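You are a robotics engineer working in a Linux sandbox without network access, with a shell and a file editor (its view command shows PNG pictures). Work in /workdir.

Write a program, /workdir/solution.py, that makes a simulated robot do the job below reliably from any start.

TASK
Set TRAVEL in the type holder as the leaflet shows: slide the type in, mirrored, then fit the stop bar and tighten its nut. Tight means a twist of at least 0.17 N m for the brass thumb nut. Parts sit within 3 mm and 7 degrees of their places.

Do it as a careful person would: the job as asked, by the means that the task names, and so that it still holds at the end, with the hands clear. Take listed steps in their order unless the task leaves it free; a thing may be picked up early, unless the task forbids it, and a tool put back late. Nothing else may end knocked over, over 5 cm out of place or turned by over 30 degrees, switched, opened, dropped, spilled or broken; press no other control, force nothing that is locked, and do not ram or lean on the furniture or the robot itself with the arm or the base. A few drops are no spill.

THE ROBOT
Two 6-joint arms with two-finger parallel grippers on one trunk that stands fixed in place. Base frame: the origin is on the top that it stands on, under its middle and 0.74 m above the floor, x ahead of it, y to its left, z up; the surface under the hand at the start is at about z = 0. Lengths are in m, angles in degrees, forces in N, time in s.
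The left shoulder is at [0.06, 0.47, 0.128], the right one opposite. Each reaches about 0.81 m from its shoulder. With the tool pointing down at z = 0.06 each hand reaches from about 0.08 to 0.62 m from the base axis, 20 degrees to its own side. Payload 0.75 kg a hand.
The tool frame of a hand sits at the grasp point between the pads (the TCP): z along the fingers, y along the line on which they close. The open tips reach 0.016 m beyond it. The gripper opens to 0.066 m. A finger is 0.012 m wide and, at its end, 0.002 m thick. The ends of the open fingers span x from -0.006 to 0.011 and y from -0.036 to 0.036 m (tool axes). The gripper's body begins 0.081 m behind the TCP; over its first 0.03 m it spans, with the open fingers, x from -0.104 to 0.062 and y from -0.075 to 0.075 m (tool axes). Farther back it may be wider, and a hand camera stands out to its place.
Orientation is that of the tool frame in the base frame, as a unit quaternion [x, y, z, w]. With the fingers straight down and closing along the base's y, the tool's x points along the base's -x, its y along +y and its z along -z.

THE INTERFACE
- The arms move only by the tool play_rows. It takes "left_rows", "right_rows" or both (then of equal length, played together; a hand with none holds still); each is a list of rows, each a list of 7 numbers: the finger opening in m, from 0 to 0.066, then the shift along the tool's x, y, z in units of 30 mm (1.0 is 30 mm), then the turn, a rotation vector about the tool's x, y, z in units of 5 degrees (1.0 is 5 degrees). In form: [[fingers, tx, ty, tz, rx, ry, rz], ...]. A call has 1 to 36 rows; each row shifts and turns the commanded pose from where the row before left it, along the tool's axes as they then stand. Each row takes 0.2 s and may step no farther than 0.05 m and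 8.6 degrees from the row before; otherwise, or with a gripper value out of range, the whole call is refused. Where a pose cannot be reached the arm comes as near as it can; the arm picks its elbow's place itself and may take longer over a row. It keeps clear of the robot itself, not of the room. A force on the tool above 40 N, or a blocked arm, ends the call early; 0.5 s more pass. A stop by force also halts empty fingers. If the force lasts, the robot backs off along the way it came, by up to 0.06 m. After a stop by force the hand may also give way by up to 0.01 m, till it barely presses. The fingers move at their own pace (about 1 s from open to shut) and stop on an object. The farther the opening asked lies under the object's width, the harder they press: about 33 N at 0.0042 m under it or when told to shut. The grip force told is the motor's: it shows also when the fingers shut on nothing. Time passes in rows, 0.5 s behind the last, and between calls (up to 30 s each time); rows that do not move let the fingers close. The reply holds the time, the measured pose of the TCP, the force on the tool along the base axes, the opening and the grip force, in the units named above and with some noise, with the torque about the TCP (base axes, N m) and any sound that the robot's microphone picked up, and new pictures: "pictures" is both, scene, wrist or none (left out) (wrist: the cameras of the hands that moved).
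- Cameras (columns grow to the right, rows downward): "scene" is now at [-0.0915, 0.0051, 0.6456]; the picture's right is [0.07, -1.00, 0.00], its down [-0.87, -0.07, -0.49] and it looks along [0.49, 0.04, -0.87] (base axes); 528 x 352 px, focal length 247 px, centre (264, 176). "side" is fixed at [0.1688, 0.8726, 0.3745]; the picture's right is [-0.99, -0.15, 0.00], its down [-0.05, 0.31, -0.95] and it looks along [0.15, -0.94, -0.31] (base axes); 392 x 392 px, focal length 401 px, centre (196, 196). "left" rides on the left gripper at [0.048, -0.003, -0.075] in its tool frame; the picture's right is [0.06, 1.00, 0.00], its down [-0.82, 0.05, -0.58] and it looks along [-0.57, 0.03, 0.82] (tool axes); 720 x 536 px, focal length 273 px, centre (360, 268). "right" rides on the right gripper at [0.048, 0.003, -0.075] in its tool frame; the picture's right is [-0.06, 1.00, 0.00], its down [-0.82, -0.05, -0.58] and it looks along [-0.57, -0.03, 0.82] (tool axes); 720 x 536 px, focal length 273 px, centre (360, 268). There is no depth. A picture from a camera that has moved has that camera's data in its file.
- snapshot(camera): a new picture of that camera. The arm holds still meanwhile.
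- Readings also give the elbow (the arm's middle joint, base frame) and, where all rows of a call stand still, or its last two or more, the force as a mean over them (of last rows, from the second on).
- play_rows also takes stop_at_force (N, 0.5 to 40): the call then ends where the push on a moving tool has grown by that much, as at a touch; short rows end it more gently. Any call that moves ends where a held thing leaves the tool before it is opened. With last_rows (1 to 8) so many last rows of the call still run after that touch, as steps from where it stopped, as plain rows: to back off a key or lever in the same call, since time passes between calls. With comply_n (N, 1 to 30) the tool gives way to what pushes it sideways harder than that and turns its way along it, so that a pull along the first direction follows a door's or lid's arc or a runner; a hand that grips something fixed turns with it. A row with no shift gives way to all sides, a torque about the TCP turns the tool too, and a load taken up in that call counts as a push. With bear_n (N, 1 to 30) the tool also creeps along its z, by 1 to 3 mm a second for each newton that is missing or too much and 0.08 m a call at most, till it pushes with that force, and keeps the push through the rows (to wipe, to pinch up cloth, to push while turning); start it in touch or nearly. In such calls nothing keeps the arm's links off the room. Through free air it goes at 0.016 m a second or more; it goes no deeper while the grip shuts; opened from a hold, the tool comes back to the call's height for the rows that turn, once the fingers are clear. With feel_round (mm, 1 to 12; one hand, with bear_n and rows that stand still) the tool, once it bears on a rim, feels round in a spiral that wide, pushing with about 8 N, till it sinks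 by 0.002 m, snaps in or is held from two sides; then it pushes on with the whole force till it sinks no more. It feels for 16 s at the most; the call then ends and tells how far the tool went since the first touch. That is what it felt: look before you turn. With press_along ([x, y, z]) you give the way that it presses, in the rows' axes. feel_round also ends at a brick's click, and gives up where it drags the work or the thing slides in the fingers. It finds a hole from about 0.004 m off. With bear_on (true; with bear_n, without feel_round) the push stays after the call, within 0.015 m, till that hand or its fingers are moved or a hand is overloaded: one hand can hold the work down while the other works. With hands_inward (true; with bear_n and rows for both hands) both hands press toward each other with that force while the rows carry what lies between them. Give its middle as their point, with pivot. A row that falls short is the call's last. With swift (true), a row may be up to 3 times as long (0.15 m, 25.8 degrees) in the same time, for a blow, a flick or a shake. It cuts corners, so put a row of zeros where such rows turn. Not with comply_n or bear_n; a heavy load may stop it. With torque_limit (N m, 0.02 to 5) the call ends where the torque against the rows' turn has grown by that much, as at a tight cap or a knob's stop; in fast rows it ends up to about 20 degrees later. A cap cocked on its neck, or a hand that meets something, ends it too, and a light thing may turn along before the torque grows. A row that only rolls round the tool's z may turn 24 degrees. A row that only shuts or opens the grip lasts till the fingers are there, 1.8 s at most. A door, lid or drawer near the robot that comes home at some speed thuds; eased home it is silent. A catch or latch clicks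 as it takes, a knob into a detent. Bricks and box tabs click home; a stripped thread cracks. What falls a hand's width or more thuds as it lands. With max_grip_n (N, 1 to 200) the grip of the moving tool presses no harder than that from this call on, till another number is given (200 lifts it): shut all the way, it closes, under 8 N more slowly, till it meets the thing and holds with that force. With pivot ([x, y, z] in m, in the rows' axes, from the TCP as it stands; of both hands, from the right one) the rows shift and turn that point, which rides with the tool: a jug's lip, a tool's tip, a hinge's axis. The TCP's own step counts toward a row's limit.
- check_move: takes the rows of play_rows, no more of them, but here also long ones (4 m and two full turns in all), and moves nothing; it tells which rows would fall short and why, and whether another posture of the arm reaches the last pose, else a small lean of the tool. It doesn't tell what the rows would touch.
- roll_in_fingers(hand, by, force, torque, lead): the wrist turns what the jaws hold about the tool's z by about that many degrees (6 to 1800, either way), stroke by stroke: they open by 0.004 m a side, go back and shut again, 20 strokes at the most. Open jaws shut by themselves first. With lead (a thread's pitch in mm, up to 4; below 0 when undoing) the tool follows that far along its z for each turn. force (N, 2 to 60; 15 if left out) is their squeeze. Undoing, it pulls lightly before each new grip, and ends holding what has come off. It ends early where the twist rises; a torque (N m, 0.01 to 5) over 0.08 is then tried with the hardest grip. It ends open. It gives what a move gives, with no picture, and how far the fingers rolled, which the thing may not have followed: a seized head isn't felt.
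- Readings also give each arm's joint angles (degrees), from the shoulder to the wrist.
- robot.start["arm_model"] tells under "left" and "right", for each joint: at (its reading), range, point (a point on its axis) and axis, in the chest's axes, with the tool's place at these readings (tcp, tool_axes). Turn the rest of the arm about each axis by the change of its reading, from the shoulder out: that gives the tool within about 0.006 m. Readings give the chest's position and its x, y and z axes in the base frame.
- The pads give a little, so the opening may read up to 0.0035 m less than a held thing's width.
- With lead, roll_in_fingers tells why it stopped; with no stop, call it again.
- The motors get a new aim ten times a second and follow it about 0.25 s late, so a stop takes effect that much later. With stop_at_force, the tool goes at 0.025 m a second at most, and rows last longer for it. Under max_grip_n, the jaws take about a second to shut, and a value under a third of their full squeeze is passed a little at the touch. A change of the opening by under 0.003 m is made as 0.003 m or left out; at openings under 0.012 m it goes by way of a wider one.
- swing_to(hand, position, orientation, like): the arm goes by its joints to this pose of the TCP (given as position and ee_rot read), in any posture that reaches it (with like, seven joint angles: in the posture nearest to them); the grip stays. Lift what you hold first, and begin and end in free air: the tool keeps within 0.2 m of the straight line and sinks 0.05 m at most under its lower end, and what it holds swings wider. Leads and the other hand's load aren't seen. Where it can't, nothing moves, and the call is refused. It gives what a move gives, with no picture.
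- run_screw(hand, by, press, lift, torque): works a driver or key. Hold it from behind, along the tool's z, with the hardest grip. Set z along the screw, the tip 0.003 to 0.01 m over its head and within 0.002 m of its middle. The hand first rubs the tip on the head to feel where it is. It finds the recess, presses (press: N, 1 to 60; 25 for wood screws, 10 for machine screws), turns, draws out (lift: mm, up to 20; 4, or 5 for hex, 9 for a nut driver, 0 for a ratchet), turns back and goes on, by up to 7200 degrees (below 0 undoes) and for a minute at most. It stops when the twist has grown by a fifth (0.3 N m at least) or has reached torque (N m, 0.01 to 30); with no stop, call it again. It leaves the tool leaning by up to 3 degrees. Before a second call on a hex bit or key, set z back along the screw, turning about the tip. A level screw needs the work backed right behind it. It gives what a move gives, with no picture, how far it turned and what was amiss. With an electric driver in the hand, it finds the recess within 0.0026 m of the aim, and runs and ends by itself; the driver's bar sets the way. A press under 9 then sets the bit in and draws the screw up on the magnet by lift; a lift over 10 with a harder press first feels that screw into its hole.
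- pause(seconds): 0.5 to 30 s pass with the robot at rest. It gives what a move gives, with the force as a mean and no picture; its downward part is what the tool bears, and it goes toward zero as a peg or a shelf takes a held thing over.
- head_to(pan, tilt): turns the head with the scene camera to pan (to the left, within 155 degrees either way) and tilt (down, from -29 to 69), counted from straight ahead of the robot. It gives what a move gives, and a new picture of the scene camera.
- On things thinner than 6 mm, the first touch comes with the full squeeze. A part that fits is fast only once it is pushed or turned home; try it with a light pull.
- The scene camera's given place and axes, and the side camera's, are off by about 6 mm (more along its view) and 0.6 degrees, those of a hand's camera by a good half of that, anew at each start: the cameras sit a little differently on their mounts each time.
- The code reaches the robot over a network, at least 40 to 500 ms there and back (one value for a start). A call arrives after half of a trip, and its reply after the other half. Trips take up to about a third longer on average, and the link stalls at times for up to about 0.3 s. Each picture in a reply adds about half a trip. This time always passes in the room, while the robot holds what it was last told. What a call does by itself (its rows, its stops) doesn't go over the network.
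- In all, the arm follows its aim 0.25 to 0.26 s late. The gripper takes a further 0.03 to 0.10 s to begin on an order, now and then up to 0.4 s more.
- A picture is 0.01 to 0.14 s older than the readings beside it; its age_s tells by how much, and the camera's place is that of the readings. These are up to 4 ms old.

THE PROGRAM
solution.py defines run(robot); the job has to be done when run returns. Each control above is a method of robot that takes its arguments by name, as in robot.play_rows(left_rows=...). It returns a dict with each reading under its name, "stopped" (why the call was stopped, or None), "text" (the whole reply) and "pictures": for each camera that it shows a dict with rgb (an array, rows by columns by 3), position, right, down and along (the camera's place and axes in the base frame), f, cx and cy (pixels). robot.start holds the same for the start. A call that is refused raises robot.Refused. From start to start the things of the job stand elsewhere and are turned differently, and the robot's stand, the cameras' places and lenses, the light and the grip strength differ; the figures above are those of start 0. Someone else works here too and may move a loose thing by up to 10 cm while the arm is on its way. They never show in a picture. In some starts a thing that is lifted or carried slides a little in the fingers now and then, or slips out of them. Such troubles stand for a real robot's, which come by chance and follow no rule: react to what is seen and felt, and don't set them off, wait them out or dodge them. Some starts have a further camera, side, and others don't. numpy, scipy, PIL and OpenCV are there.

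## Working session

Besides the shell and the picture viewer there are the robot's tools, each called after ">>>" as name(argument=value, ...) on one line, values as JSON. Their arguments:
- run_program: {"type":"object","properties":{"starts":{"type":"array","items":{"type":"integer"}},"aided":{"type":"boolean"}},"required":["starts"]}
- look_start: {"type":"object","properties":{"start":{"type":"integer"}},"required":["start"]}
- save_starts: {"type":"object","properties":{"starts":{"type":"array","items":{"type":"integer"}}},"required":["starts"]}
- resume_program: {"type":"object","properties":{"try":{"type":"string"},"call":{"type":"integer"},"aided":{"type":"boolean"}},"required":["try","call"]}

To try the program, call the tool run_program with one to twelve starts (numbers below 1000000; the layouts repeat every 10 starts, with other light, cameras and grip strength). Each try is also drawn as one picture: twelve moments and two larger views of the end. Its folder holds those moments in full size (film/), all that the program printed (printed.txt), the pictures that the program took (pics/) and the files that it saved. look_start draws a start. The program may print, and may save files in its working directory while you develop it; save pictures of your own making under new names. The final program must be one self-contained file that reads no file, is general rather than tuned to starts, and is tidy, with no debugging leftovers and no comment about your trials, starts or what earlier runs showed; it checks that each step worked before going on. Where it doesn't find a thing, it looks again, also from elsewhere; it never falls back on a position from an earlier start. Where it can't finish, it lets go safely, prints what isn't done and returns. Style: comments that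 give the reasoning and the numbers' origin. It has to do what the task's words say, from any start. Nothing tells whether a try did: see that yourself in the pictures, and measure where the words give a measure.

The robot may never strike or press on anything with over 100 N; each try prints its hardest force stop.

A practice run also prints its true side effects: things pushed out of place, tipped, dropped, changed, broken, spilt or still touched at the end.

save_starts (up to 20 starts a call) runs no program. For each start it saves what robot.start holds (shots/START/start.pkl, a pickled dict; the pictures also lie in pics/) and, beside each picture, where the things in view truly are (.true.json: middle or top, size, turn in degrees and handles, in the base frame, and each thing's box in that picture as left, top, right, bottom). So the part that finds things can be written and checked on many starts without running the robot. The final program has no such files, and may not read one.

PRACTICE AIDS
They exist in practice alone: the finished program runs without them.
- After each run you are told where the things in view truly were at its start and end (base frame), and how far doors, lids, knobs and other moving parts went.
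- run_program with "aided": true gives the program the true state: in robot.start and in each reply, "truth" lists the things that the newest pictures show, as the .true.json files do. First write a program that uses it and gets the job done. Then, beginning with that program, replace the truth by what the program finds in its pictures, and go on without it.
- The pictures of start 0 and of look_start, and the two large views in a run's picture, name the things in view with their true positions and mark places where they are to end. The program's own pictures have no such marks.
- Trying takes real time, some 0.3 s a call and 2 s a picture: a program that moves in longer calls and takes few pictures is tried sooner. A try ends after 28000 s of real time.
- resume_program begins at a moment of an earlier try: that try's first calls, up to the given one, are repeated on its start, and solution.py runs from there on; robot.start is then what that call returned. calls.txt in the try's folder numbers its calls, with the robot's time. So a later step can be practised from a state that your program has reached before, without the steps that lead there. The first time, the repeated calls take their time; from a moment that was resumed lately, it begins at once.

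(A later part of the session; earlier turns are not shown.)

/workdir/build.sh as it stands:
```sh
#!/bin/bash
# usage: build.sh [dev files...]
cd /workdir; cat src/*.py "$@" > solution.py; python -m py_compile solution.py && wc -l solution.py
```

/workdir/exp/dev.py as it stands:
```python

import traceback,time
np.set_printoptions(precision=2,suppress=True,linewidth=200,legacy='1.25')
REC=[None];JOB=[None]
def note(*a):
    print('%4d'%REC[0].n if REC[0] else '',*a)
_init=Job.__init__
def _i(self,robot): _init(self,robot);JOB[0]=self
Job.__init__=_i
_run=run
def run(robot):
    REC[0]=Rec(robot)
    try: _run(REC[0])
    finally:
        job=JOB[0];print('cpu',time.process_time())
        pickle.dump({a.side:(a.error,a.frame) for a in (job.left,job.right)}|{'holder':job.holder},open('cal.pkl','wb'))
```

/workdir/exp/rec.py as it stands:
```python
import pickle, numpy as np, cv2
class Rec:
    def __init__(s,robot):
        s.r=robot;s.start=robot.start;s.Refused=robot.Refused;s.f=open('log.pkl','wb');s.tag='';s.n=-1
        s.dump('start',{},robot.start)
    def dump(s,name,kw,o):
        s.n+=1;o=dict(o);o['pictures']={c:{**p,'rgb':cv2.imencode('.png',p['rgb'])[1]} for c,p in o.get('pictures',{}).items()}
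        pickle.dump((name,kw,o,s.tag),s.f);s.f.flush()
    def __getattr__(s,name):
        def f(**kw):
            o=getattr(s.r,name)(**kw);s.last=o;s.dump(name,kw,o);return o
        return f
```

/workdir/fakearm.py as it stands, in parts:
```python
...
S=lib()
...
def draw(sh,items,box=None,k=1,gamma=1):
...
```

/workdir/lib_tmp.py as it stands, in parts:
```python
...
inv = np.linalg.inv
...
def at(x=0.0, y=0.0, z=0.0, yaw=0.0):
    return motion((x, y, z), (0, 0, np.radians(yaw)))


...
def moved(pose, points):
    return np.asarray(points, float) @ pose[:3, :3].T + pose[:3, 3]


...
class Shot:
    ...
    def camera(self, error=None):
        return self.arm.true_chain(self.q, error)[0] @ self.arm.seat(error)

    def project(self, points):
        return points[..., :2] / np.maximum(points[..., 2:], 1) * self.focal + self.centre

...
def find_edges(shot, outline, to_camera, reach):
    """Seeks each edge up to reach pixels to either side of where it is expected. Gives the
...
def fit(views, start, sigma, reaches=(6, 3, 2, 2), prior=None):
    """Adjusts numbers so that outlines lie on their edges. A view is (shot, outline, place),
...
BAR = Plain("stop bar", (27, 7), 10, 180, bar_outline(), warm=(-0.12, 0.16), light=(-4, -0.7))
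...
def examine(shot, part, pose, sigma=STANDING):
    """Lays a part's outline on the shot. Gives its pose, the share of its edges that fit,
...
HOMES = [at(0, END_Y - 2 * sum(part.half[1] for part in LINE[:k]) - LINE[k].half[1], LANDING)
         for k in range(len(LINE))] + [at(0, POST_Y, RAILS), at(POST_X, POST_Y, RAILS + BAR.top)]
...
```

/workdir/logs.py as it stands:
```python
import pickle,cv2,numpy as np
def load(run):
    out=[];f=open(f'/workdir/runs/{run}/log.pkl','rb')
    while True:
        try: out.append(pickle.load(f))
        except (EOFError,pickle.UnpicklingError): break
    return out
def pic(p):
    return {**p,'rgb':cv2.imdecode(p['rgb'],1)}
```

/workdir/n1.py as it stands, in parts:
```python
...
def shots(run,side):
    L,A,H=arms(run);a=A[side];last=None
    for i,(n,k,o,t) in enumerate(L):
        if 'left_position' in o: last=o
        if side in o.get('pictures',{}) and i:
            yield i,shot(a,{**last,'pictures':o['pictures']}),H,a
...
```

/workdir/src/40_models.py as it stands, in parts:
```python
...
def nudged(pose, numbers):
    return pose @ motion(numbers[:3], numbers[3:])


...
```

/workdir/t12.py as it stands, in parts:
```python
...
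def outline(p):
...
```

```bash
cd /workdir && sed -n 346,700p src/60_job.py; cat rep.py rep2.py
```

```text
        self.view(arm, lifted(self.holder @ place @ inv(held)))
        self.track_holder(arm)
        return inv(arm.pose) @ self.see(arm, arm.pose @ held, hanging=True)

    def put(self, arm, held, place, opening):
        """Stands the held part on the landing and opens the fingers that far."""
        shift = (self.hover(arm, held, place) - held)[:3, 3]    # if it hangs askew, it rights itself
        goal = self.holder @ place @ inv(motion(shift) @ held)
        arm.move(at(z=4) @ goal, pace=8)
        arm.settle(at(z=3) @ goal, 0.8)
        arm.move(at(z=-1) @ goal, pace=2, touching=True)
        note("   down", gap(arm.pose, goal)[:3])  # DEV
        self.release(arm, opening)

    def ways_out(self, pose, spot, turn):
        """Ways to carry the part to spot however it lies, as the hand's poses at both ends, best
        first. The fingers should have room and close square to its faces, and it should get turned by turn."""
        middle, corners = middle_of(self.part, pose), moved(pose, np.vstack(body_of(self.part)))
        ways = []
        for lean in (0, 20, -20, -30):
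            for yaw in range(0, 360, 10):
                grip = down(*middle[:2], max(6, middle[2] - 3.5), yaw, lean)    # over the trays' rims
                width = 2 * np.abs(moved(inv(grip), corners)[:, 1]).max()
                sideways = np.abs(grip[:3, 1] @ pose[:3, :3])
                square = max(norm(sideways[:2]), sideways[2]) if self.part is NUT else sideways.max()
                room = self.room(grip, min(OPEN, width + 8))
                rating = min(room, 3) - np.degrees(np.arccos(min(square, 1))) / 15 - abs(lean) / 50
                if room > 0 and width < OPEN - 6:
                    ways += [(rating - 0.5 * bool(more), grip, down(*spot, 0, yaw + turn + more, lean))
                             for more in (0, 90, -90, 180)]
        return [way[1:] for way in sorted(ways, key=lambda way: -way[0])]

    def rearrange(self, pose):
        """One step toward getting a fallen or hemmed-in part to stand on a free spot of the table. It
        is laid there with its top toward TIP_HEADING, and then tipped up. Gives its pose as seen after."""
        part, middle, tilt = self.part, middle_of(self.part, pose), tilt_of(pose)
        arm, corners = self.nearer(middle), np.vstack(body_of(part))
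        spot = max((moved(self.holder, spot)[:2] for spot in SPOTS),
                   key=lambda spot: min([55] + [norm(spot - other[:2, 3]) for _, other in self.others()]))
        if 30 < tilt < 150:
            turn = wrapped(TIP_HEADING - np.degrees(np.arctan2(pose[1, 2], pose[0, 2])))
        else:
            turn = wrapped(TIP_HEADING - yaw_of(pose), 1 if part is NUT else 90)
        if tilt > 30 and norm(middle[:2] - spot) < 25 and abs(turn) < 20:
            # The hand can lean from -33 to 45 degrees there; the part drops the rest of the way by itself.
            ways = [(down(*middle[:2], max(6.5, middle[2]), TIP_HEADING - turn, -33),
                     down(*spot, 0, TIP_HEADING - 180, min(tilt - 33, 45)))]
        else:
            ways = self.ways_out(pose, spot, turn)
        for grip, end in ways:
            if arm.reaches(grip, lifted(grip), end, lifted(end)):
                break
        else:
            raise Trouble("no hand can get at the " + part.name)
        note("   rearrange", arm.side, len(ways), round(tilt), round(turn), grip[:3, 3], round(yaw_of(grip)), round(180 - tilt_of(grip)), round(yaw_of(end)), round(180 - tilt_of(end)))  # DEV
        self.view(arm, lifted(grip), min(OPEN, 2 * np.abs(moved(inv(grip) @ pose, corners)[:, 1]).max() + 9))
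        over = at(z=moved(pose, corners)[:, 2].max() + 3 - grip[2, 3]) @ grip
        arm.move(over, pace=8)
        arm.settle(over, 0.9)
        arm.move(grip, pace=3, touching=True)
        arm.set_fingers(0)
        note("   gripped", round(arm.width, 1), gap(arm.pose, grip)[:3])  # DEV
        if arm.width < 7:
            raise Trouble("the fingers missed the " + part.name)
        self.source = arm.pose
        end = at(z=max(4, 1 - moved(end @ inv(arm.pose) @ pose, corners)[:, 2].min())) @ end
        self.view(arm, at(z=5) @ end)
        arm.move(end, pace=2, touching=True)
        self.release(arm, min(OPEN, arm.width + 14))
        pose = self.inspect(np.r_[spot, 10])
        if pose is None:
            raise Trouble("the %s is not where it was put" % part.name)
        return pose

    def fetch(self, pose, place, heading=0):
        """Gets the part into the upright left hand, if need be by way of the landing. Gives its
        pose in the hand and, of the places that look the same, that with the hand nearest to heading."""
        if self.missed is not None and norm(gap(pose, self.missed)[:3]) < 6:    # it may go better elsewhere
            pose = self.rearrange(pose)
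        for _ in range(7):      # from upside down it takes four steps
            if not (self.stands and self.grasp(pose)):
                pose = self.rearrange(pose)
        arm, held = self.pick(pose)
        for _ in range(2):
            if arm is self.left and tilt_of(held) > 170:
                return held, facing(place, down(yaw=heading) @ held, self.part)
            stage = at(0, STAGE_Y - 4, LANDING, (90 if arm is self.right else 0) - yaw_of(inv(held)))
            self.put(arm, held, stage, arm.width + 16)
            arm, held = self.pick(self.holder @ stage)
        raise Trouble("the left hand does not reach the landing")

    # ---- the type

    def type_at(self, y):
        """How far along the channel the type has really got, if it is near y."""
        self.track_holder(self.left)
        return self.local(self.see(self.left, self.holder @ at(0, y, LANDING)))[1]

    def slide(self, end):
        """Takes the type from the stage into the channel, loose between the fingers so that the
        rails can guide it. Each step puts the course right; the first ones are short, since
        joints turn back there."""
        arm = self.left
        yaw = 180 * round(yaw_of(inv(self.holder) @ arm.pose) / 180)
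        for y in [STAGE_Y + 3, STAGE_Y + 9, *np.arange(STAGE_Y + 25, end - 5, 20), end]:
            goal = self.holder @ down(0, y, OVER_RAILS, yaw)
            arm.move(goal, pace=5, picture=y == end)
            if norm(gap(arm.pose, goal)[:3]) > 2.5: note("      slide", y, gap(arm.pose, goal)[:3])  # DEV
            if norm(gap(arm.pose, goal)[:2]) > 6:
                raise Trouble("the %s jams in the channel" % self.part.name)
        return self.type_at(end - 1)

    def push(self, start):
        """Pushes the type home with the back of one finger, since none fits between two pieces.
        The hand leans by 15 degrees, so that the other finger passes over those already set."""
        arm, home = self.left, self.home[1, 3]

        def pusher(y, z=0):
            tip = 0, y - self.part.half[1], OVER_RAILS + z
            return self.holder @ motion(tip, (np.radians(15), 0, 0)) @ down(y=OPEN / 2)

        arm.move(at(z=max(0, OVER_RAILS + 16 - arm.pose[2, 3])) @ arm.pose, pace=8)
        arm.opening = OPEN
        arm.move(pusher(start - 5, 16), pace=8)
        arm.move(pusher(start - 5), pace=5)
        for y in np.linspace(start - 5, home - 3, 4 + int((home - start) / 30))[1:]:
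            arm.move(pusher(y), pace=3)
        for over in (0.5, 1.5, 3, 4):
            arm.move(pusher(home + over), pace=2, touching=True, picture=True)
            short = home - self.type_at(home)
            note("   push", over, round(short, 2), gap(arm.pose, pusher(home))[:3], arm.reply["left_contact_force"])  # DEV
            if short < 0.6:
                break
        arm.move(pusher(home - 4), pace=4)
        if abs(short) > 1.5:
            raise Trouble("the %s stops %.1f mm short" % (self.part.name, short))

    def set_type(self):
        pose = self.locate()
        x, y, z = self.local(pose)
        if self.stands and abs(x) < 4 and THROAT_Y < y < END_Y and z < RAILS - 4:   # in from an earlier try
            self.view(self.left, self.holder @ down(0, y, CLEAR), OPEN)
            y = self.type_at(y)
        else:
            held, place = self.fetch(pose, at(0, STAGE_Y, LANDING))
            self.put(self.left, held, place, 2 * self.part.half[1] + 2.5)
            y = self.slide(max(THROAT_Y + 13, self.home[1, 3] - 14))
        self.push(y)

    # ---- the stop bar and its nut

    def line_up(self, held, place, shift):
        """Holds the part 2 mm over the stud, in line with place. Gives the fingertips' pose for
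        the place, and the part's in the hand."""
        arm, over = self.left, at(z=STUD_TOP + 2 - place[2, 3])
        held = self.hover(arm, held, place)
        arm.move(at(z=2) @ over @ self.holder @ place @ inv(held), pace=4, picture=True)
        held = inv(arm.pose) @ self.see(arm, arm.pose @ held, hanging=True)
        goal = self.holder @ at(*shift) @ place @ inv(held)
        arm.settle(over @ goal, 0.5)
        return goal, held

    def bar_seated(self):
        """Looks whether the bar lies on the rails. The posts hide a quarter of its edges."""
        shot = self.view(self.left, self.holder @ down(0, POST_Y, CLEAR), OPEN)
        self.track_holder(self.left)
        pose, share, likeness = examine(shot, BAR, self.holder @ self.home)
        note("   seated", self.local(pose) - self.home[:3, 3], round(share, 2), likeness)  # DEV
        return min(share, likeness) > 0.5 and norm(self.local(pose) - self.home[:3, 3]) < 2.5

    def lower_bar(self, goal):
        """Past the stud's top, past the pin's, and home; tells whether the bar got there."""
        arm = self.left
        for height in (STUD_TOP - 5, PIN_TOP - 4, RAILS - 0.5):
            step = at(z=height - RAILS) @ goal
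            arm.move(step, pace=1.5, touching=True)
            note("   bar", height, gap(arm.pose, step)[:3], arm.reply["left_contact_force"])  # DEV
            if arm.pose[2, 3] - step[2, 3] > 3.2:   # the arm may lag by 2.5 mm in free air
                return False
        return True

    def set_bar(self):
        if not self.stands and self.bar_seated():     # it was lost, but fell into place
            return
        held, place = self.fetch(self.locate(), self.home, 90)
        for shift in FEELERS:
            goal, held = self.line_up(held, place, shift)
            if self.lower_bar(goal):
                break
        else:
            raise Trouble("the stop bar does not go over the posts")
        self.release(self.left, OPEN)
        if not self.bar_seated():
            raise Trouble("the stop bar is not seated")

    def start_nut(self, pose):
        """Stands the nut on the stud and turns it until the thread holds it against a light pull."""
        arm = self.left
        held, place = self.fetch(pose, at(POST_X, POST_Y, STUD_TOP - 1), 90)
        for shift in FEELERS:
            goal, held = self.line_up(held, place, shift)
            arm.move(at(z=-2) @ goal, pace=1.5, touching=True)
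            note("   nut down", gap(arm.pose, goal)[:3], arm.reply["left_contact_force"])  # DEV
            arm.roll(270)
            low = arm.pose
            note("   nut rolled", low[2, 3] - goal[2, 3], arm.reply["left_contact_force"], arm.reply["stopped"])  # DEV
            arm.move(at(z=5) @ low, pace=2, touching=True)
            note("   nut pull", arm.pose[2, 3] - low[2, 3], arm.pose[2, 3] - goal[2, 3], arm.reply["left_contact_force"])  # DEV
            if arm.pose[2, 3] - low[2, 3] < 2.5:
                return self.release(arm, 38)
            arm.roll(-270)      # undoes whatever may have caught
        raise Trouble("the thumb nut does not take the thread")

    def over_nut(self, height):
        """Brings the open fingers round the nut, whose underside is near that height. It has to
        be in the middle of the pads, or they walk off it when they slip. Gives the height as seen."""
        arm, nut = self.left, at(POST_X, POST_Y, height)
        grip = nut @ down(0, 0, 7.5, 90)
        arm.move(self.holder @ grip, pace=6, picture=True)
        seen = self.local(self.see(arm, self.holder @ nut))
        self.holder = self.holder @ at(*(seen - nut[:3, 3])[:2])    # the holder creeps under the strokes
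        arm.settle(self.holder @ grip, 0.7)
        return seen[2]

    def stroke(self, height, step):
        """Turns the nut by 255 degrees, in steps after which the twist is read. Once that rises, the
        steps are short, and they end when the nut is well past tight or the pads have slipped a little.
        Gives the turn, and the most that three readings in a row showed beyond the wrist's friction."""
        arm = self.left

        def twist_at(turn):
            arm.move(self.holder @ down(POST_X, POST_Y, height + 7.5 - turn / 360, 75 - turn), touching=True, rest=0)
            return arm.twist()

        idle = np.mean([twist_at(turn) for turn in (-12, -8, -4, 0)][1:])
        arm.set_fingers(0)
        turn, end, best, twists = 0, 255, 0, [0, 0]
        while turn < end and best < 1.6 * TIGHT:
            turn = min(end, turn + (3 if max(twists[-4:]) > TIGHT / 2 else step))
            twists.append(twist_at(turn) - idle)
            best = max(best, np.mean(twists[-3:]))
            if best > TIGHT:
                end = min(end, turn + 45)
        note("   stroke", round(height, 1), turn, round(idle, 2), round(best, 2), arm.width, self.local(arm.pose), np.int32(100 * np.array(twists[2:])))  # DEV
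        arm.set_fingers(38)
        return turn, best

    def set_nut(self):
        pose, seat = self.locate(), self.home[2, 3]
        if self.stands and norm((self.local(pose) - self.home[:3, 3])[:2]) < 3:     # on from an earlier try
            height = np.clip(pose[2, 3], seat, STUD_TOP - 2)
            self.view(self.left, self.holder @ down(POST_X, POST_Y, CLEAR), 38)
        else:
            self.start_nut(pose)
            height = STUD_TOP - 2
        # The nut has some 6 mm to go at 1 mm a turn. Its height is known to about 2 mm.
        for _ in range(20):
            seen = self.over_nut(height)
            note("   seen", round(seen, 1))  # DEV
            turn, twist = self.stroke(height, 85 if min(seen, height) > seat + 2.5 else 9)
            height = max(seat, height - turn / 360)
            if twist > 1.15 * TIGHT and seen < seat + 3:
                return
        raise Trouble("the thumb nut does not come tight")

    # ---- the whole

    def recover(self):
        """Frees the hand and forgets what may have moved."""
        self.let_go()
        self.lost_at = self.busy.pose[:2, 3]
        self.poses[self.done] = None
        self.find_holder()

    def attempt(self, step, recover):
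        for self.tries in range(TRIES):
            try:
                if self.tries:
                    recover()
                return step()
            except Trouble as trouble:
                if self.tries == TRIES - 1:
                    raise
                print("Trying again, as %s." % trouble)
                note("   TROUBLE", trouble, self.busy.side, self.busy.pose[:3, 3], self.busy.width, self.busy.reply["text"][:300])  # DEV

    def misplaced(self):
        """The names of the parts that a last look does not show at their places."""
        names = []
        for k, (part, home) in enumerate(zip(PARTS, HOMES)):
            if k in (0, 4, 8):      # from above, the fingers leave room for a view of four parts
                self.view(self.left, self.holder @ down(0, home[1, 3] - 22, 85))
                self.track_holder(self.left)
            pose, share, _ = examine(self.left.look(), part, self.holder @ home)
            note("   final", part.name, self.local(pose) - home[:3, 3], round(share, 2))  # DEV
            if part is not BAR and (share < 0.6 or norm((self.local(pose) - home[:3, 3])[:2]) > 3):
                names.append(part.name)
        return names

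    def run(self):
        for arm in (self.left, self.right):
            self.attempt(lambda: self.calibrate(arm), self.let_go)
        self.attempt(self.take_stock, self.let_go)
        self.set_parts()

    def set_parts(self):
        while self.done < len(PARTS):
            note("==", self.part.name)  # DEV
            self.attempt({BAR: self.set_bar, NUT: self.set_nut}.get(self.part, self.set_type), self.recover)
            self.done += 1
        names = self.misplaced()
        if names:
            raise Trouble("the last look does not show these at their places: " + ", ".join(names))


def run(robot):
    job = Job(robot)
    try:
        job.run()
        print("TRAVEL is set, the stop bar is on and its nut is tight.")
    except Trouble as trouble:
        print("Stopped, as %s." % trouble)
        if job.done < len(PARTS):
            print("Not done: %s." % ", ".join(part.name for part in PARTS[job.done:]))
    try:
        job.let_go()
        job.park(job.busy)
    except Trouble as trouble:
        print("The hand is not parked, as %s." % trouble)
"""rep.py NNN : short report of a batch"""
import sys,glob,re,numpy as np
for d in sorted(glob.glob('runs/%s_start*'%sys.argv[1]),key=lambda s:int(s.split('start')[1])):
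    T=open(d+'/printed.txt').read().split('\n');print('#####',d,[l for l in T if l.startswith(('TRAVEL','Stopped','Not done','The hand','Traceback'))])
    first=True
    for l in T:
        if '==' in l: first=False
        m=re.search(r'\[(.*?)\]',l);v=np.array(m.group(1).split(),float) if m and ',' not in m.group(1) else None
        show='TROUBLE' in l or ('found' in l and not first) or 'tighten' in l or ' slide ' in l or 'nut pull' in l or 'nut down' in l
        if ' look ' in l and v is not None: show=np.hypot(*v[:2])>4 or float(l.split()[-1])<.86
        if ' track ' in l: show=np.abs(v).max()>2.3 or float(l.split()[-1])<.78
        if ' stroke ' in l: show='False' in l
        if ' holder ' in l and v is not None and 'TROUBLE' not in l: show=np.abs(v).max()>1.6 or float(l.split()[-2])<.6
        if ' push ' in l: show=float(l.split()[2])>2
        if ' bar ' in l[:14]: show=v[2]<-2.5
        if 'seated' in l and 'TROUBLE' not in l: show=float(l.split()[-2])<.72
        if ' cal ' in l: show=min(map(float,re.findall(r'\[(.*?)\]',l)[1].split()))<.65
        if show: print(l[:170].replace('; the commanded pose is now the measured one',''))
"""rep2.py NNN : recovery report"""
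import sys,glob
for d in sorted(glob.glob('runs/%s*'%sys.argv[1])):
    print('#####',d)
    for l in open(d+'/printed.txt'):
        if any(w in l for w in ('TROUBLE','TRUTH',' inspect','rearrange','gripped','Stopped','TRAVEL','Traceback','Error','cpu','==')+tuple(sys.argv[2:])):
            print(l.strip().split(' time:')[0][:190].replace('; the commanded pose is now the measured one','').replace('array',''))
```

```bash
cd /workdir && cat > exp/quiet.py <<'E'

_run2=run
def run(robot):
    try: _run2(robot)
    finally: print(" "*2500)
E
./build.sh exp/rec.py exp/dev.py exp/quiet.py; df -h /workdir | tail -1; du -sh runs
```

```text
1665 solution.py
/dev/vda        252G  7.6G   74G  10% /
6.0G	runs
```

>>> run_program(starts=[33,38,30,101])

```text
start 33: the program ran to its end; ended at 1199 s after 598 calls; force stops 0; side effects: none; picture: runs/029_start33/film.png
truly, at the start (base frame, m): brass diamond ornament middle [0.315, 0.461, 0.014], turned -107.0 degrees; brass l letter middle [0.233, 0.008, 0.014], turned -91.0 degrees; brass e letter middle [0.3, 0.413, 0.014], turned -107.0 degrees; brass v letter middle [0.252, 0.48, 0.014], turned -107.0 degrees; brass a letter middle [0.177, 0.009, 0.014], turned -91.0 degrees; brass r letter middle [0.364, 0.393, 0.014], turned -107.0 degrees; brass t letter middle [0.378, 0.441, 0.014], turned -107.0 degrees; brass diamond ornament middle [0.289, 0.007, 0.014], turned -91.0 degrees; blank type spacer middle [0.176, -0.041, 0.014], turned -91.0 degrees; black stop bar middle [0.351, -0.019, 0.009], turned -1.0 degrees; brass thumb nut middle [0.292, -0.043, 0.012], turned 179.0 degrees; terrazzo candle base middle [0.33, -0.445, 0.064], turned -90.0 degrees; candle holder leaflet middle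 [0.605, -0.445, 0.133], turned -90.0 degrees; green saucer bead middle [0.446, -0.625, 0.016], turned -90.0 degrees; brass k letter middle [0.237, 0.432, 0.014], turned -107.0 degrees; green type tray middle [0.326, 0.431, 0.004], turned -107.0 degrees
truly, at the end (base frame, m): brass diamond ornament middle [0.329, 0.167, 0.024], turned -90.0 degrees; brass l letter middle [0.33, 0.271, 0.024], turned -90.0 degrees; brass e letter middle [0.33, 0.256, 0.024], turned -90.0 degrees; brass v letter middle [0.33, 0.238, 0.024], turned -90.0 degrees; brass a letter middle [0.329, 0.219, 0.024], turned -90.0 degrees; brass r letter middle [0.329, 0.2, 0.024], turned -90.0 degrees; brass t letter middle [0.329, 0.182, 0.024], turned -90.0 degrees; brass diamond ornament middle [0.33, 0.286, 0.024], turned -90.0 degrees; blank type spacer middle [0.329, 0.153, 0.024], turned -90.0 degrees; black stop bar middle [0.329, 0.139, 0.027], turned 89.0 degrees; brass thumb nut middle [0.348, 0.138, 0.039], turned -80.0 degrees; brass k letter middle [0.237, 0.432, 0.014], turned -107.0 degrees; green type tray middle [0.326, 0.431, 0.004], turned -107.0 degrees; wooden ball bead middle [0.302, -0.265, 0.023], turned -90.0 degrees; pink saucer bead middle [0.23, -0.265, 0.016], turned -90.0 degrees; teal drum bead middle [0.302, -0.193, 0.02], turned -90.0 degrees

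start 38: the program ran to its end; ended at 1164 s after 612 calls; force stops 0; side effects: none; picture: runs/029_start38/film.png
truly, at the start (base frame, m): brass diamond ornament middle [0.286, 0.458, 0.014], turned -84.0 degrees; brass l letter middle [0.228, -0.024, 0.014], turned -86.0 degrees; brass e letter middle [0.291, 0.408, 0.014], turned -84.0 degrees; brass v letter middle [0.22, 0.451, 0.014], turned -84.0 degrees; brass a letter middle [0.172, -0.028, 0.014], turned -86.0 degrees; brass r letter middle [0.357, 0.415, 0.014], turned -84.0 degrees; brass t letter middle [0.351, 0.465, 0.014], turned -84.0 degrees; brass diamond ornament middle [0.284, -0.021, 0.014], turned -86.0 degrees; blank type spacer middle [0.175, -0.078, 0.014], turned -86.0 degrees; black stop bar middle [0.347, -0.041, 0.009], turned 4.0 degrees; brass thumb nut middle [0.291, -0.07, 0.012], turned -176.0 degrees; terrazzo candle base middle [0.33, -0.445, 0.064], turned -90.0 degrees; candle holder leaflet middle [0.605, -0.445, 0.133], turned -90.0 degrees; green type tray middle [0.307, 0.435, 0.004], turned -84.0 degrees; green saucer bead middle [0.446, -0.625, 0.016], turned -90.0 degrees; teal drum bead middle [0.374, -0.265, 0.02], turned -90.0 degrees
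truly, at the end (base frame, m): brass diamond ornament middle [0.328, 0.169, 0.024], turned -90.0 degrees; brass l letter middle [0.329, 0.273, 0.024], turned -90.0 degrees; brass e letter middle [0.329, 0.258, 0.024], turned -90.0 degrees; brass v letter middle [0.328, 0.24, 0.024], turned -90.0 degrees; brass a letter middle [0.328, 0.221, 0.024], turned -90.0 degrees; brass r letter middle [0.328, 0.202, 0.024], turned -90.0 degrees; brass t letter middle [0.328, 0.184, 0.024], turned -90.0 degrees; brass diamond ornament middle [0.329, 0.288, 0.024], turned -90.0 degrees; blank type spacer middle [0.328, 0.156, 0.024], turned -90.0 degrees; black stop bar middle [0.328, 0.141, 0.027], turned 89.0 degrees; brass thumb nut middle [0.347, 0.141, 0.039], turned -77.0 degrees; brass k letter middle [0.225, 0.401, 0.014], turned -84.0 degrees; green type tray middle [0.307, 0.435, 0.004], turned -84.0 degrees; wooden ball bead middle [0.302, -0.265, 0.023], turned -90.0 degrees; pink saucer bead middle [0.23, -0.265, 0.016], turned -90.0 degrees; teal drum bead middle [0.302, -0.193, 0.02], turned -90.0 degrees

start 30: the program ran to its end; ended at 1493 s after 732 calls; force stops 0; side effects: none; picture: runs/029_start30/film.png
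truly, at the start (base frame, m): brass diamond ornament middle [0.302, 0.373, 0.014], turned -85.0 degrees; brass l letter middle [0.219, -0.066, 0.014], turned -88.0 degrees; brass e letter middle [0.306, 0.323, 0.014], turned -85.0 degrees; brass v letter middle [0.236, 0.368, 0.014], turned -85.0 degrees; brass a letter middle [0.163, -0.068, 0.014], turned -88.0 degrees; brass r letter middle [0.372, 0.329, 0.014], turned -85.0 degrees; brass t letter middle [0.368, 0.378, 0.014], turned -85.0 degrees; brass diamond ornament middle [0.275, -0.064, 0.014], turned -88.0 degrees; blank type spacer middle [0.165, -0.118, 0.014], turned -88.0 degrees; black stop bar middle [0.338, -0.086, 0.009], turned 2.0 degrees; brass thumb nut middle [0.281, -0.113, 0.012], turned -178.0 degrees; blue type tray middle [0.249, -0.09, 0.004], turned -88.0 degrees; brass p letter middle [0.221, -0.116, 0.014], turned -88.0 degrees; steel type holder middle [0.33, 0.132, 0.02], turned -90.0 degrees; teal drum bead middle [0.302, -0.243, 0.02], turned -90.0 degrees; pink saucer bead middle [0.23, -0.243, 0.016], turned -90.0 degrees
truly, at the end (base frame, m): brass diamond ornament middle [0.33, 0.117, 0.024], turned 90.0 degrees; brass l letter middle [0.33, 0.222, 0.024], turned -90.0 degrees; brass e letter middle [0.33, 0.206, 0.024], turned -90.0 degrees; brass v letter middle [0.33, 0.189, 0.024], turned -90.0 degrees; brass a letter middle [0.33, 0.169, 0.024], turned -90.0 degrees; brass r letter middle [0.33, 0.15, 0.024], turned -90.0 degrees; brass t letter middle [0.33, 0.132, 0.024], turned -90.0 degrees; brass diamond ornament middle [0.33, 0.236, 0.024], turned -90.0 degrees; blank type spacer middle [0.33, 0.103, 0.024], turned -91.0 degrees; black stop bar middle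 [0.33, 0.09, 0.027], turned 90.0 degrees; brass thumb nut middle [0.349, 0.089, 0.039], turned -76.0 degrees; green type tray middle [0.323, 0.35, 0.004], turned -85.0 degrees; brass k letter middle [0.24, 0.318, 0.014], turned -85.0 degrees; pink saucer bead middle [0.23, -0.243, 0.016], turned -90.0 degrees; pink saucer bead middle [0.23, -0.315, 0.016], turned -90.0 degrees; teal drum bead middle [0.302, -0.243, 0.02], turned -90.0 degrees

start 101: the program ran to its end; ended at 1142 s after 573 calls; force stops 0; side effects: none; picture: runs/029_start101/film.png
truly, at the start (base frame, m): brass diamond ornament middle [0.284, 0.465, 0.014], turned -82.0 degrees; brass l letter middle [0.293, -0.053, 0.014], turned -83.0 degrees; brass e letter middle [0.291, 0.415, 0.014], turned -82.0 degrees; brass v letter middle [0.219, 0.455, 0.014], turned -82.0 degrees; brass a letter middle [0.238, -0.06, 0.014], turned -83.0 degrees; brass r letter middle [0.357, 0.424, 0.014], turned -82.0 degrees; brass t letter middle [0.35, 0.474, 0.014], turned -82.0 degrees; brass diamond ornament middle [0.349, -0.046, 0.014], turned -83.0 degrees; blank type spacer middle [0.244, -0.109, 0.014], turned -83.0 degrees; black stop bar middle [0.414, -0.063, 0.009], turned 7.0 degrees; brass thumb nut middle [0.359, -0.095, 0.012], turned -173.0 degrees; terrazzo candle base middle [0.33, -0.445, 0.064], turned -90.0 degrees; candle holder leaflet middle [0.605, -0.445, 0.133], turned -90.0 degrees; green saucer bead middle [0.446, -0.625, 0.016], turned -90.0 degrees; teal drum bead middle [0.374, -0.265, 0.02], turned -90.0 degrees; beeswax candle middle [0.374, -0.697, 0.051], turned -90.0 degrees
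truly, at the end (base frame, m): brass diamond ornament middle [0.332, 0.166, 0.024], turned -90.0 degrees; brass l letter middle [0.331, 0.271, 0.024], turned -89.0 degrees; brass e letter middle [0.331, 0.256, 0.024], turned -90.0 degrees; brass v letter middle [0.331, 0.238, 0.024], turned -90.0 degrees; brass a letter middle [0.331, 0.219, 0.024], turned -90.0 degrees; brass r letter middle [0.331, 0.2, 0.024], turned -90.0 degrees; brass t letter middle [0.332, 0.182, 0.024], turned -90.0 degrees; brass diamond ornament middle [0.331, 0.286, 0.024], turned -89.0 degrees; blank type spacer middle [0.332, 0.153, 0.024], turned -90.0 degrees; black stop bar middle [0.332, 0.139, 0.027], turned 90.0 degrees; brass thumb nut middle [0.351, 0.139, 0.039], turned -66.0 degrees; brass k letter middle [0.226, 0.406, 0.014], turned -82.0 degrees; green type tray middle [0.307, 0.442, 0.004], turned -82.0 degrees; wooden ball bead middle [0.302, -0.265, 0.023], turned -90.0 degrees; pink saucer bead middle [0.23, -0.265, 0.016], turned -90.0 degrees; teal drum bead middle [0.302, -0.193, 0.02], turned -90.0 degrees
```

```bash
cd /workdir; python rep.py 029; grep -h "final" runs/029_start33/printed.txt; for s in 33 38 30 101; do grep -h "stroke" runs/029_start$s/printed.txt | tail -2 | cut -c1-260; grep cpu runs/029_start$s/printed.txt; done
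```

```text
##### runs/029_start30 ['TRAVEL is set, the stop bar is on and its nut is tight.']
  72    TROUBLE the left arm was stopped: stopped in row 6 (left hand): the held thing left the tool left [221.28 -63.85  64.3
  78 found L [221.17 -62.56   3.35] 8
 109       slide -91.0 [-1.14  0.93 -3.93]
 111       slide -55.0 [ 1.22  1.2  -2.  ]
 115       slide 25.0 [ 2.11  1.47 -0.91]
 147       slide -97.0 [-0.31  0.65 -5.33]
 148       slide -91.0 [-0.16  0.23 -2.49]
 188       slide -55.0 [2.31 0.98 0.53]
 215       slide -97.0 [ 1.2   1.31 -1.81]
 217       slide -75.0 [ 2.14  1.87 -0.02]
 243       slide -97.0 [ 0.02  0.97 -2.87]
 289    TROUBLE the ornament is not where it was left [302.47 378.38  62.61] 32.099999999999994 time: 578.6
 293 found ornament [384.49 381.99   4.37] 22
 308    TROUBLE the left arm was stopped: stopped in row 6 (left hand): the held thing left the tool left [386.18 381.54  62.4
 313       holder [ 0.29 -1.89] 0.02 0.84 218
 384       slide -97.0 [-0.82 -0.97  2.72]
 414       track spacer [-0.11 -0.42  2.5 ] [ 0.    0.06 -0.16] 1.0
 508    nut down [0.43 0.3  0.88] [0.8, -0.6, 7.5]
 510    nut pull 0.5685671071323952 -1.371141505987815 [0.2, -0.9, -12.8]
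##### runs/029_start33 ['TRAVEL is set, the stop bar is on and its nut is tight.']
  31    TROUBLE the ornament is not where it was left [279.38   5.12  62.04] 31.9 time: 130.0
  36 found ornament [303.49 -14.15   3.76] 10
 314    TROUBLE the left arm was stopped: stopped in row 6 (left hand): the held thing left the tool left [341.26 -24.31  52.2
 320    seated [-1.73  0.48  4.14] 0.24 0.0
 322 found stop bar [340.08 -22.01   2.78] 88
 348    seated [ 0.   -0.31 -1.6 ] 0.57 1.0
 370    nut down [0.09 0.89 0.17] [1.3, 0.2, 4.9]
 372    nut pull 0.0308837290820847 -1.8448154818923186 [0.3, -1.5, -14.2]
##### runs/029_start38 ['TRAVEL is set, the stop bar is on and its nut is tight.']
 152       slide -97.0 [-0.55  2.01 -1.5 ]
 264    TROUBLE the ornament is not where it was left [281.02 455.16  62.1 ] 31.9 time: 499.8
 268 found ornament [276.15 397.19   4.23] 48
 402    nut down [ 0.41 -0.33  1.92] [0.4, -0.2, 5.9]
 404    nut pull 0.4077483754776665 -2.6572694380338646 [0.3, -2.8, -13.9]
##### runs/029_start101 ['TRAVEL is set, the stop bar is on and its nut is tight.']
 308       track spacer [ 2.82 -0.22 -3.67] [-0.55 -1.89  1.22] 1.0
 391    nut down [-0.5   0.92  1.03] [-0.9, 0.0, 5.2]
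 393    nut pull 0.29926931674425106 -1.887693995169684 [1.2, -2.3, -14.2]
 594    final ornament [ 0.3  -0.48  0.46] 1.0
 594    final L [-0.35 -0.17  0.17] 1.0
 594    final E [-0.12  0.21 -0.01] 1.0
 594    final V [ 0.03  0.28 -0.01] 0.98
 595    final A [-0.42  0.32  1.19] 0.98
 595    final R [0.13 0.59 0.02] 1.0
 595    final T [0.08 0.54 0.12] 0.99
 595    final ornament [0.1  0.73 0.42] 1.0
 596    final spacer [-0.66  0.01  2.75] 1.0
 596    final stop bar [-0.31  0.31  2.91] 0.41
 596    final thumb nut [ 0.22 -0.04 -1.75] 1.0
 556    stroke 32.7 255 0.04 0.04 23.0 [ 20.56 -42.79  40.37] [ 1  3  1  2  4  4  2  2 -2  4  4 -1  0  2  2  3  0  5  4  2  2  0  3  5 -2  0  2  0  6]
 591    stroke 32.0 159 0.03 0.3 23.0 [ 18.97 -42.21  39.22] [ 4  3  4  6  3  3  4  1  3  1  6  5  9  3  0  5  2  9 11 11 20 22 23 29 35]
cpu 46.883034735
 570    stroke 32.7 255 0.06 0.04 23.8 [ 18.36 -42.66  40.59] [ 0 -2 -2  5  0 -2  3  0  0  1  2  4  1  4 -1  3  1  1  2  7  1  3  3  1  0  1  3  6 -4]
 605    stroke 32.0 135 0.04 0.29 24.0 [ 18.68 -41.99  39.14] [ 4  3  0  7  6  3  0  2  2  1  1  4 13 15 20 22 28 31 27]
cpu 48.489264499
 691    stroke 32.7 255 0.05 0.03 23.099999999999998 [ 19.44 -42.49  38.86] [ 0 -4  3  2  0  2 -1 -3  6  0  1  0  0  1  0  1  3  0  0  0  1  1  0  2 -1  2 -2  3  3]
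 725    stroke 32.0 156 0.03 0.28 23.400000000000002 [ 19.26 -42.6   39.02] [ 8  1  0  4  2  0  0  2  1  4  2  4  3  0  8  1  3  8 14 16 20 22 27 33]
cpu 70.292466883
 538    stroke 32.7 255 0.03 0.06 23.0 [ 20.42 -42.6   40.32] [ 2  1  3  5  3  0  3  0  3  2  4  6  5  6  2  2  4  1  2  0  3  6  3  6 -2  7  2  1  0]
 566    stroke 32.0 144 0.03 0.31 23.0 [ 18.38 -40.39  40.39] [ 4  4  3  3  4  4  4  3  1  5  1  3  6  9 10 15 25 23 29 38]
cpu 42.790801636
```

View /workdir/runs/029_start101/film.png

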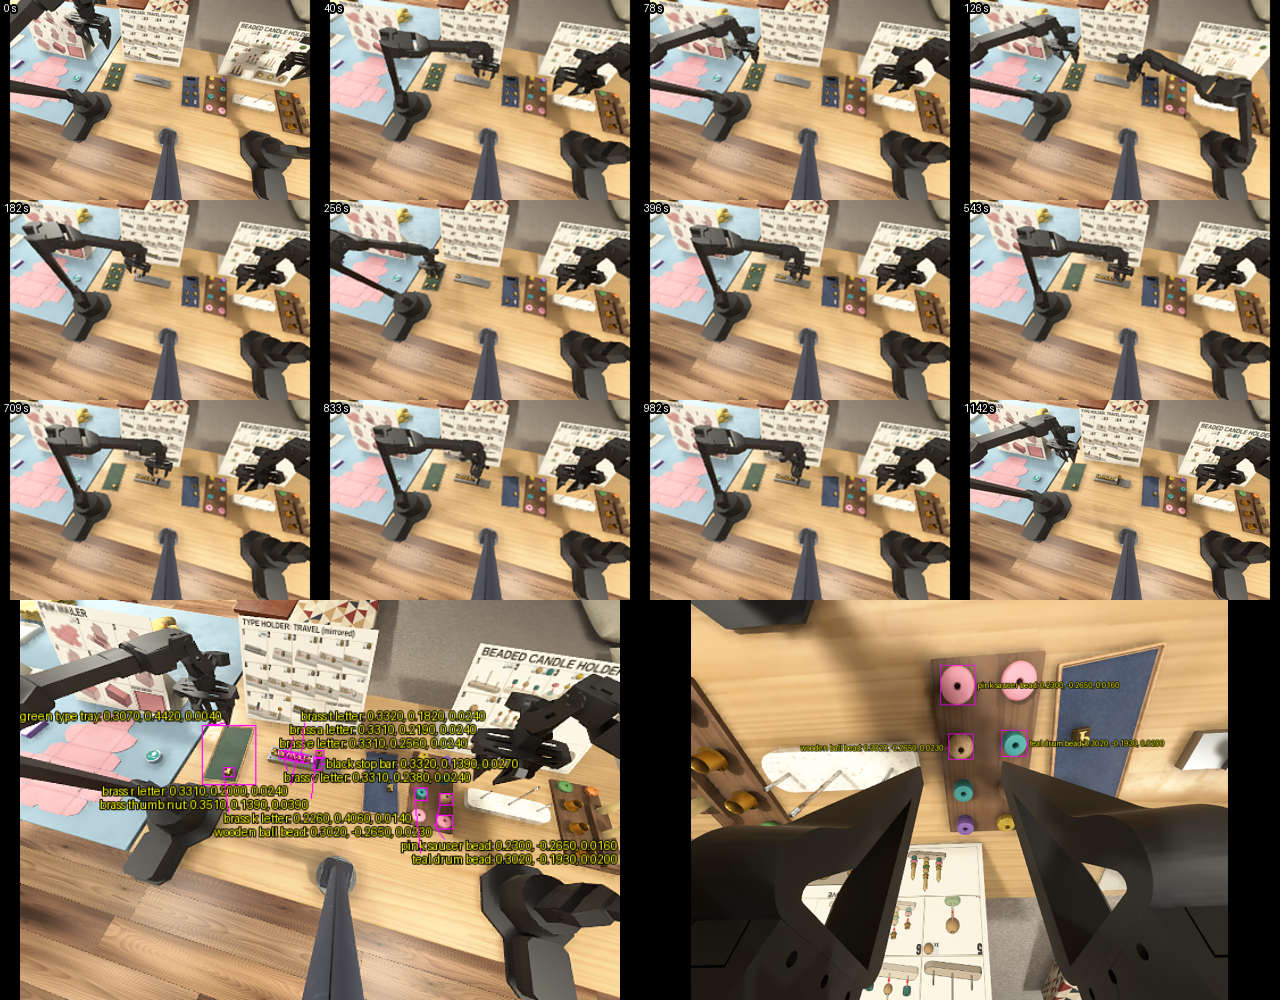

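```bash
cd /workdir && grep -H "  seated" runs/02[2-9]*/printed.txt | sed 's/printed.txt//; s/runs.//' | cut -c1-90; cat show.py; cat n1.py | head -40; cat fakearm.py
```

```text
022_start21/: 429    seated [-0.43 -0.25 -0.06] 0.75 1.0
022_start29/: 357    seated [ 0.88 -0.36 -0.61] 0.84 1.0
022_start30/: 371    seated [-1.97  0.38  4.65] 0.24 0.0
022_start30/: 403    seated [ 0.15  0.1  -1.07] 0.65 1.0
022_start32/: 386    seated [ 0.02 -0.6  -0.51] 0.76 1.0
022_start34/: 389    seated [ 0.41  0.41 -0.79] 0.7 1.0
022_start35/: 345    seated [ 0.81 -0.62 -1.18] 0.82 1.0
022_start36/: 327    seated [-0.03 -0.33 -0.84] 0.72 1.0
022_start38/: 340    seated [-0.37  0.75  1.81] 0.23 0.0
022_start38/: 348    seated [ 0.87  0.14 -0.81] 0.21 0.0
022_start38/: 356    seated [ 1.07  0.15 -1.36] 0.25 0.0
022_start38/: 364    seated [ 0.34  0.22 -0.12] 0.22 0.0
022_start38/: 372    seated [-1.73  0.35  4.43] 0.3 0.0
022_start7/: 412    seated [ 0.65 -0.59 -0.32] 0.85 1.0
027_start29/:1037    seated [-1.63  0.48  2.83] 0.3 0.0
027_start29/:1056    seated [-1.92 -0.1   4.59] 0.29 0.0
027_start29/:1075    seated [-0.63  0.55  2.26] 0.22 0.0
027_start29/:1092    seated [-0.96  0.73  3.  ] 0.23 0.0
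027_start29/:1111    seated [-1.78  0.26  3.62] 0.34 0.0
027_start29/:1128    seated [-2.02  0.22  5.18] 0.26 0.0
027_start29/:1145    seated [ 1.19  0.67 -2.11] 0.2 0.0
027_start34/: 870    seated [-1.76  0.82  4.57] 0.25 0.0
027_start34/: 898    seated [-0.  0.  0.] 0 0
027_start34/: 943    seated [0.09 0.57 0.71] 0.21 0.0
027_start34/: 993    seated [-0.08  0.21  1.42] 0.23 0.0
027_start34/:1037    seated [-1.24  0.24  2.67] 0.21 0.0
027_start34/:1088    seated [ 1.52  0.8  -3.24] 0.23 0.0
027_start34/:1135    seated [0. 0. 0.] 0 0
028_start29/: 255    seated [ 1.06  0.85 -2.39] 0.23 0.0
028_start29/: 275    seated [0. 0. 0.] 0 0
028_start29/: 295    seated [-1.78  0.09  4.53] 0.26 0.0
028_start29/: 318    seated [ 0.08 -0.58 -0.15] 0.79 1.0
028_start34/: 243    seated [-1.63  0.31  4.29] 0.25 0.0
028_start34/: 264    seated [-1.62  0.11  4.2 ] 0.26 0.0
028_start34/: 303    seated [-0.  0.  0.] 0 0
028_start34/: 328    seated [ 0.46 -0.06 -0.56] 0.86 1.0
029_start101/: 362    seated [ 0.47  0.09 -0.48] 0.87 1.0
029_start30/: 480    seated [ 0.5   0.45 -1.05] 0.73 1.0
029_start33/: 320    seated [-1.73  0.48  4.14] 0.24 0.0
029_start33/: 348    seated [ 0.   -0.31 -1.6 ] 0.57 1.0
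029_start38/: 377    seated [ 0.8  -0.24 -0.56] 0.87 1.0
"""show.py run a:b|i,j [box] [k] : montage of wrist pictures"""
from logs import *
import cv2,sys,os
if os.path.exists('v/a.png'): os.remove('v/a.png')
items=[]
for spec in sys.argv[1].split('+'):
    run,sel=spec.split('/');L=load(run);has=[i for i,(n,k,o,t) in enumerate(L) if o.get('pictures') and i]
    if ':' in sel: a,b=sel.split(':');idx=[i for i in has if int(a)<=i<=int(b or 1e9)]
    else: idx=[int(v) for v in sel.split(',') if int(v) in has]
    items+=[(i,L[i][2]['pictures']) for i in idx]
box=tuple(map(int,sys.argv[2].split(','))) if len(sys.argv)>2 else (260,110,470,290);k=float(sys.argv[3]) if len(sys.argv)>3 else 2
ims=[]
for i,p in items:
    im=pic(p.get('left') or p.get('right') or list(p.values())[0])['rgb'][box[1]:box[3],box[0]:box[2],::-1]
    im=cv2.resize((255*(im/255.)**.7).astype(np.uint8),None,fx=k,fy=k,interpolation=cv2.INTER_CUBIC);cv2.putText(im,str(i),(3,16),0,.55,(255,0,255),2);ims.append(im)
n=max(1,1700//ims[0].shape[1]);n=min(n,len(ims));ims+=[np.zeros_like(ims[0])]*(-len(ims)%n)
cv2.imwrite('v/a.png',np.vstack([np.hstack(ims[i:i+n]) for i in range(0,len(ims),n)]))
from fakearm import *
import cv2
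def shots(run,side):
    L,A,H=arms(run);a=A[side];last=None
    for i,(n,k,o,t) in enumerate(L):
        if 'left_position' in o: last=o
        if side in o.get('pictures',{}) and i:
            yield i,shot(a,{**last,'pictures':o['pictures']}),H,a
if __name__=='__main__':
  ims=[]
  for run,want in (('019_start1',(407,)),('019_start2',(373,378,385,442,457,550)),('019_start0',(391,464,418))):
    for i,sh,H,a in shots(run,'left'):
        if i not in want: continue
        P=np.linalg.inv(H)@a.pose
        onl=P[1,3]<-70
        c=(H@S.at(0 if onl else 19,-100 if onl else -43))[:2,3]
        if i==391: c=np.array([335.2,55.7])
        fl=13 if (onl or i==391) else P[2,3]-8
        f=S.find(sh,S.NUT,c,8,fl);print(run,i,P[:3,3],[(round(s,2),p[:3,3]) for s,p in f])
        N=np.linalg.inv(sh.camera())@f[0][1]
        c=sh.project(S.moved(N,[0,0,12]))
        idx,uv,ac,shown=S.find_edges(sh,S.NUT.outline,N,2)
        im=draw(sh,[],(c[0]-56,c[1]-56,c[0]+56,c[1]+56),3,.8)[:330,:330]
        im2=draw(sh,[(S.NUT.outline.points[shown],N)],(c[0]-56,c[1]-56,c[0]+56,c[1]+56),3,.8)[:330,:330]
        ims.append(np.vstack([im,im2]))
  cv2.imwrite('v/a.png',np.vstack([np.hstack(ims[:5]),np.hstack(ims[5:10])]))
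import importlib,sys,glob,pickle,types
import numpy as np
from logs import load,pic
np.set_printoptions(precision=2,suppress=True,linewidth=200)
def lib():
    src=''.join(open(f).read() for f in sorted(glob.glob('/workdir/src/*.py')))
    open('/workdir/lib_tmp.py','w').write(src+'\ndef note(*a): print(*a)\n')
    import lib_tmp;return lib_tmp
S=lib()
def mkarm(start,side):
    return S.Arm(types.SimpleNamespace(start=start),side)
def shot(arm,o):
    o=dict(o);p=o['pictures'][arm.side]
    o['pictures']={arm.side:pic(p) if p['rgb'].ndim<3 else p};arm.read(o);return S.Shot(arm)
def draw(sh,items,box=None,k=1,gamma=1):
    import cv2
    im=(255*(sh.rgb[...,::-1]/255.)**gamma).astype(np.uint8);x0,y0=0,0
    if box is not None: x0,y0,x1,y1=[int(v) for v in box];im=cv2.copyMakeBorder(im,200,200,200,200,0)[y0+200:y1+200,x0+200:x1+200]
    im=cv2.resize(im,None,fx=k,fy=k,interpolation=cv2.INTER_CUBIC)
    for P,M in items:
        for u in sh.project(S.moved(M,P)):
            cv2.circle(im,tuple(np.int32(((u-[x0,y0]+.5)*k-.5)*16)),16 if k>1 else 10,(255,0,255),-1,cv2.LINE_AA,4)
    return im
def arms(run):
    L=load(run);c=pickle.load(open(f'/workdir/runs/{run}/cal.pkl','rb'));A={}
    for s in('left','right'):
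        A[s]=mkarm(L[0][2],s);A[s].error,A[s].frame=c[s]
    return L,A,c['holder']
```

```bash
cd /workdir && cat > h1.py <<'E'
from n1 import *
import re,glob
ims=[]
for f in sorted(glob.glob('runs/02[289]*/printed.txt')):
    run=f.split('/')[1]
    want={int(l.split()[0]):l.split()[-2:] for l in open(f) if '  seated' in l and l.split()[-1]=='1.0'}
    if not want: continue
    for i,sh,H,a in shots(run,'left'):
        if i not in want: continue
        # holder at that time
        to=np.linalg.inv(sh.camera())@H
        n,[(s,c)]=S.fit([(sh,S.FILLED_HOLDER,lambda n:S.nudged(to,n))],np.zeros(6),np.r_[2,2,.01,1e-4,1e-4,.01],(8,4,2))
        H2=H@S.at(*n[:2],0,np.degrees(n[5]))
        pose,share,like=S.examine(sh,S.BAR,H2@S.HOMES[9])
        N=np.linalg.inv(sh.camera())@pose
        idx,uv,ac,shown=S.find_edges(sh,S.BAR.outline,N,2)
        c=sh.project(S.moved(N,[0,0,10]));box=(c[0]-55,c[1]-75,c[0]+55,c[1]+75)
        print(run,i,want[i],round(share,2),like,shown.sum(),len(shown))
        ims.append(np.vstack([draw(sh,[],box,2,.7)[:298,:140+70],draw(sh,[(S.BAR.outline.points[idx],N)],box,2,.7)[:298,:210]]))
ims+=[0*ims[0]]*(-len(ims)%7)
cv2.imwrite('v/a.png',np.vstack([np.hstack(ims[i:i+7]) for i in range(0,len(ims),7)]))
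E
python h1.py
```

```text
022_start21 429 ['0.75', '1.0'] 0.2 1.0 182 182
022_start29 357 ['0.84', '1.0'] 0.84 1.0 182 182
022_start30 403 ['0.65', '1.0'] 0.35 1.0 182 182
022_start32 386 ['0.76', '1.0'] 0.76 1.0 182 182
022_start34 389 ['0.7', '1.0'] 0 0 182 182
022_start35 345 ['0.82', '1.0'] 0.82 1.0 182 182
022_start36 327 ['0.72', '1.0'] 0.72 1.0 182 182
022_start7 412 ['0.85', '1.0'] 0.85 1.0 182 182
028_start29 318 ['0.79', '1.0'] 0.79 1.0 182 182
028_start34 328 ['0.86', '1.0'] 0.86 1.0 182 182
029_start101 362 ['0.87', '1.0'] 0.87 1.0 182 182
029_start30 480 ['0.73', '1.0'] 0.73 1.0 182 182
029_start33 348 ['0.57', '1.0'] 0.57 1.0 182 182
029_start38 377 ['0.87', '1.0'] 0.87 1.0 182 182
```

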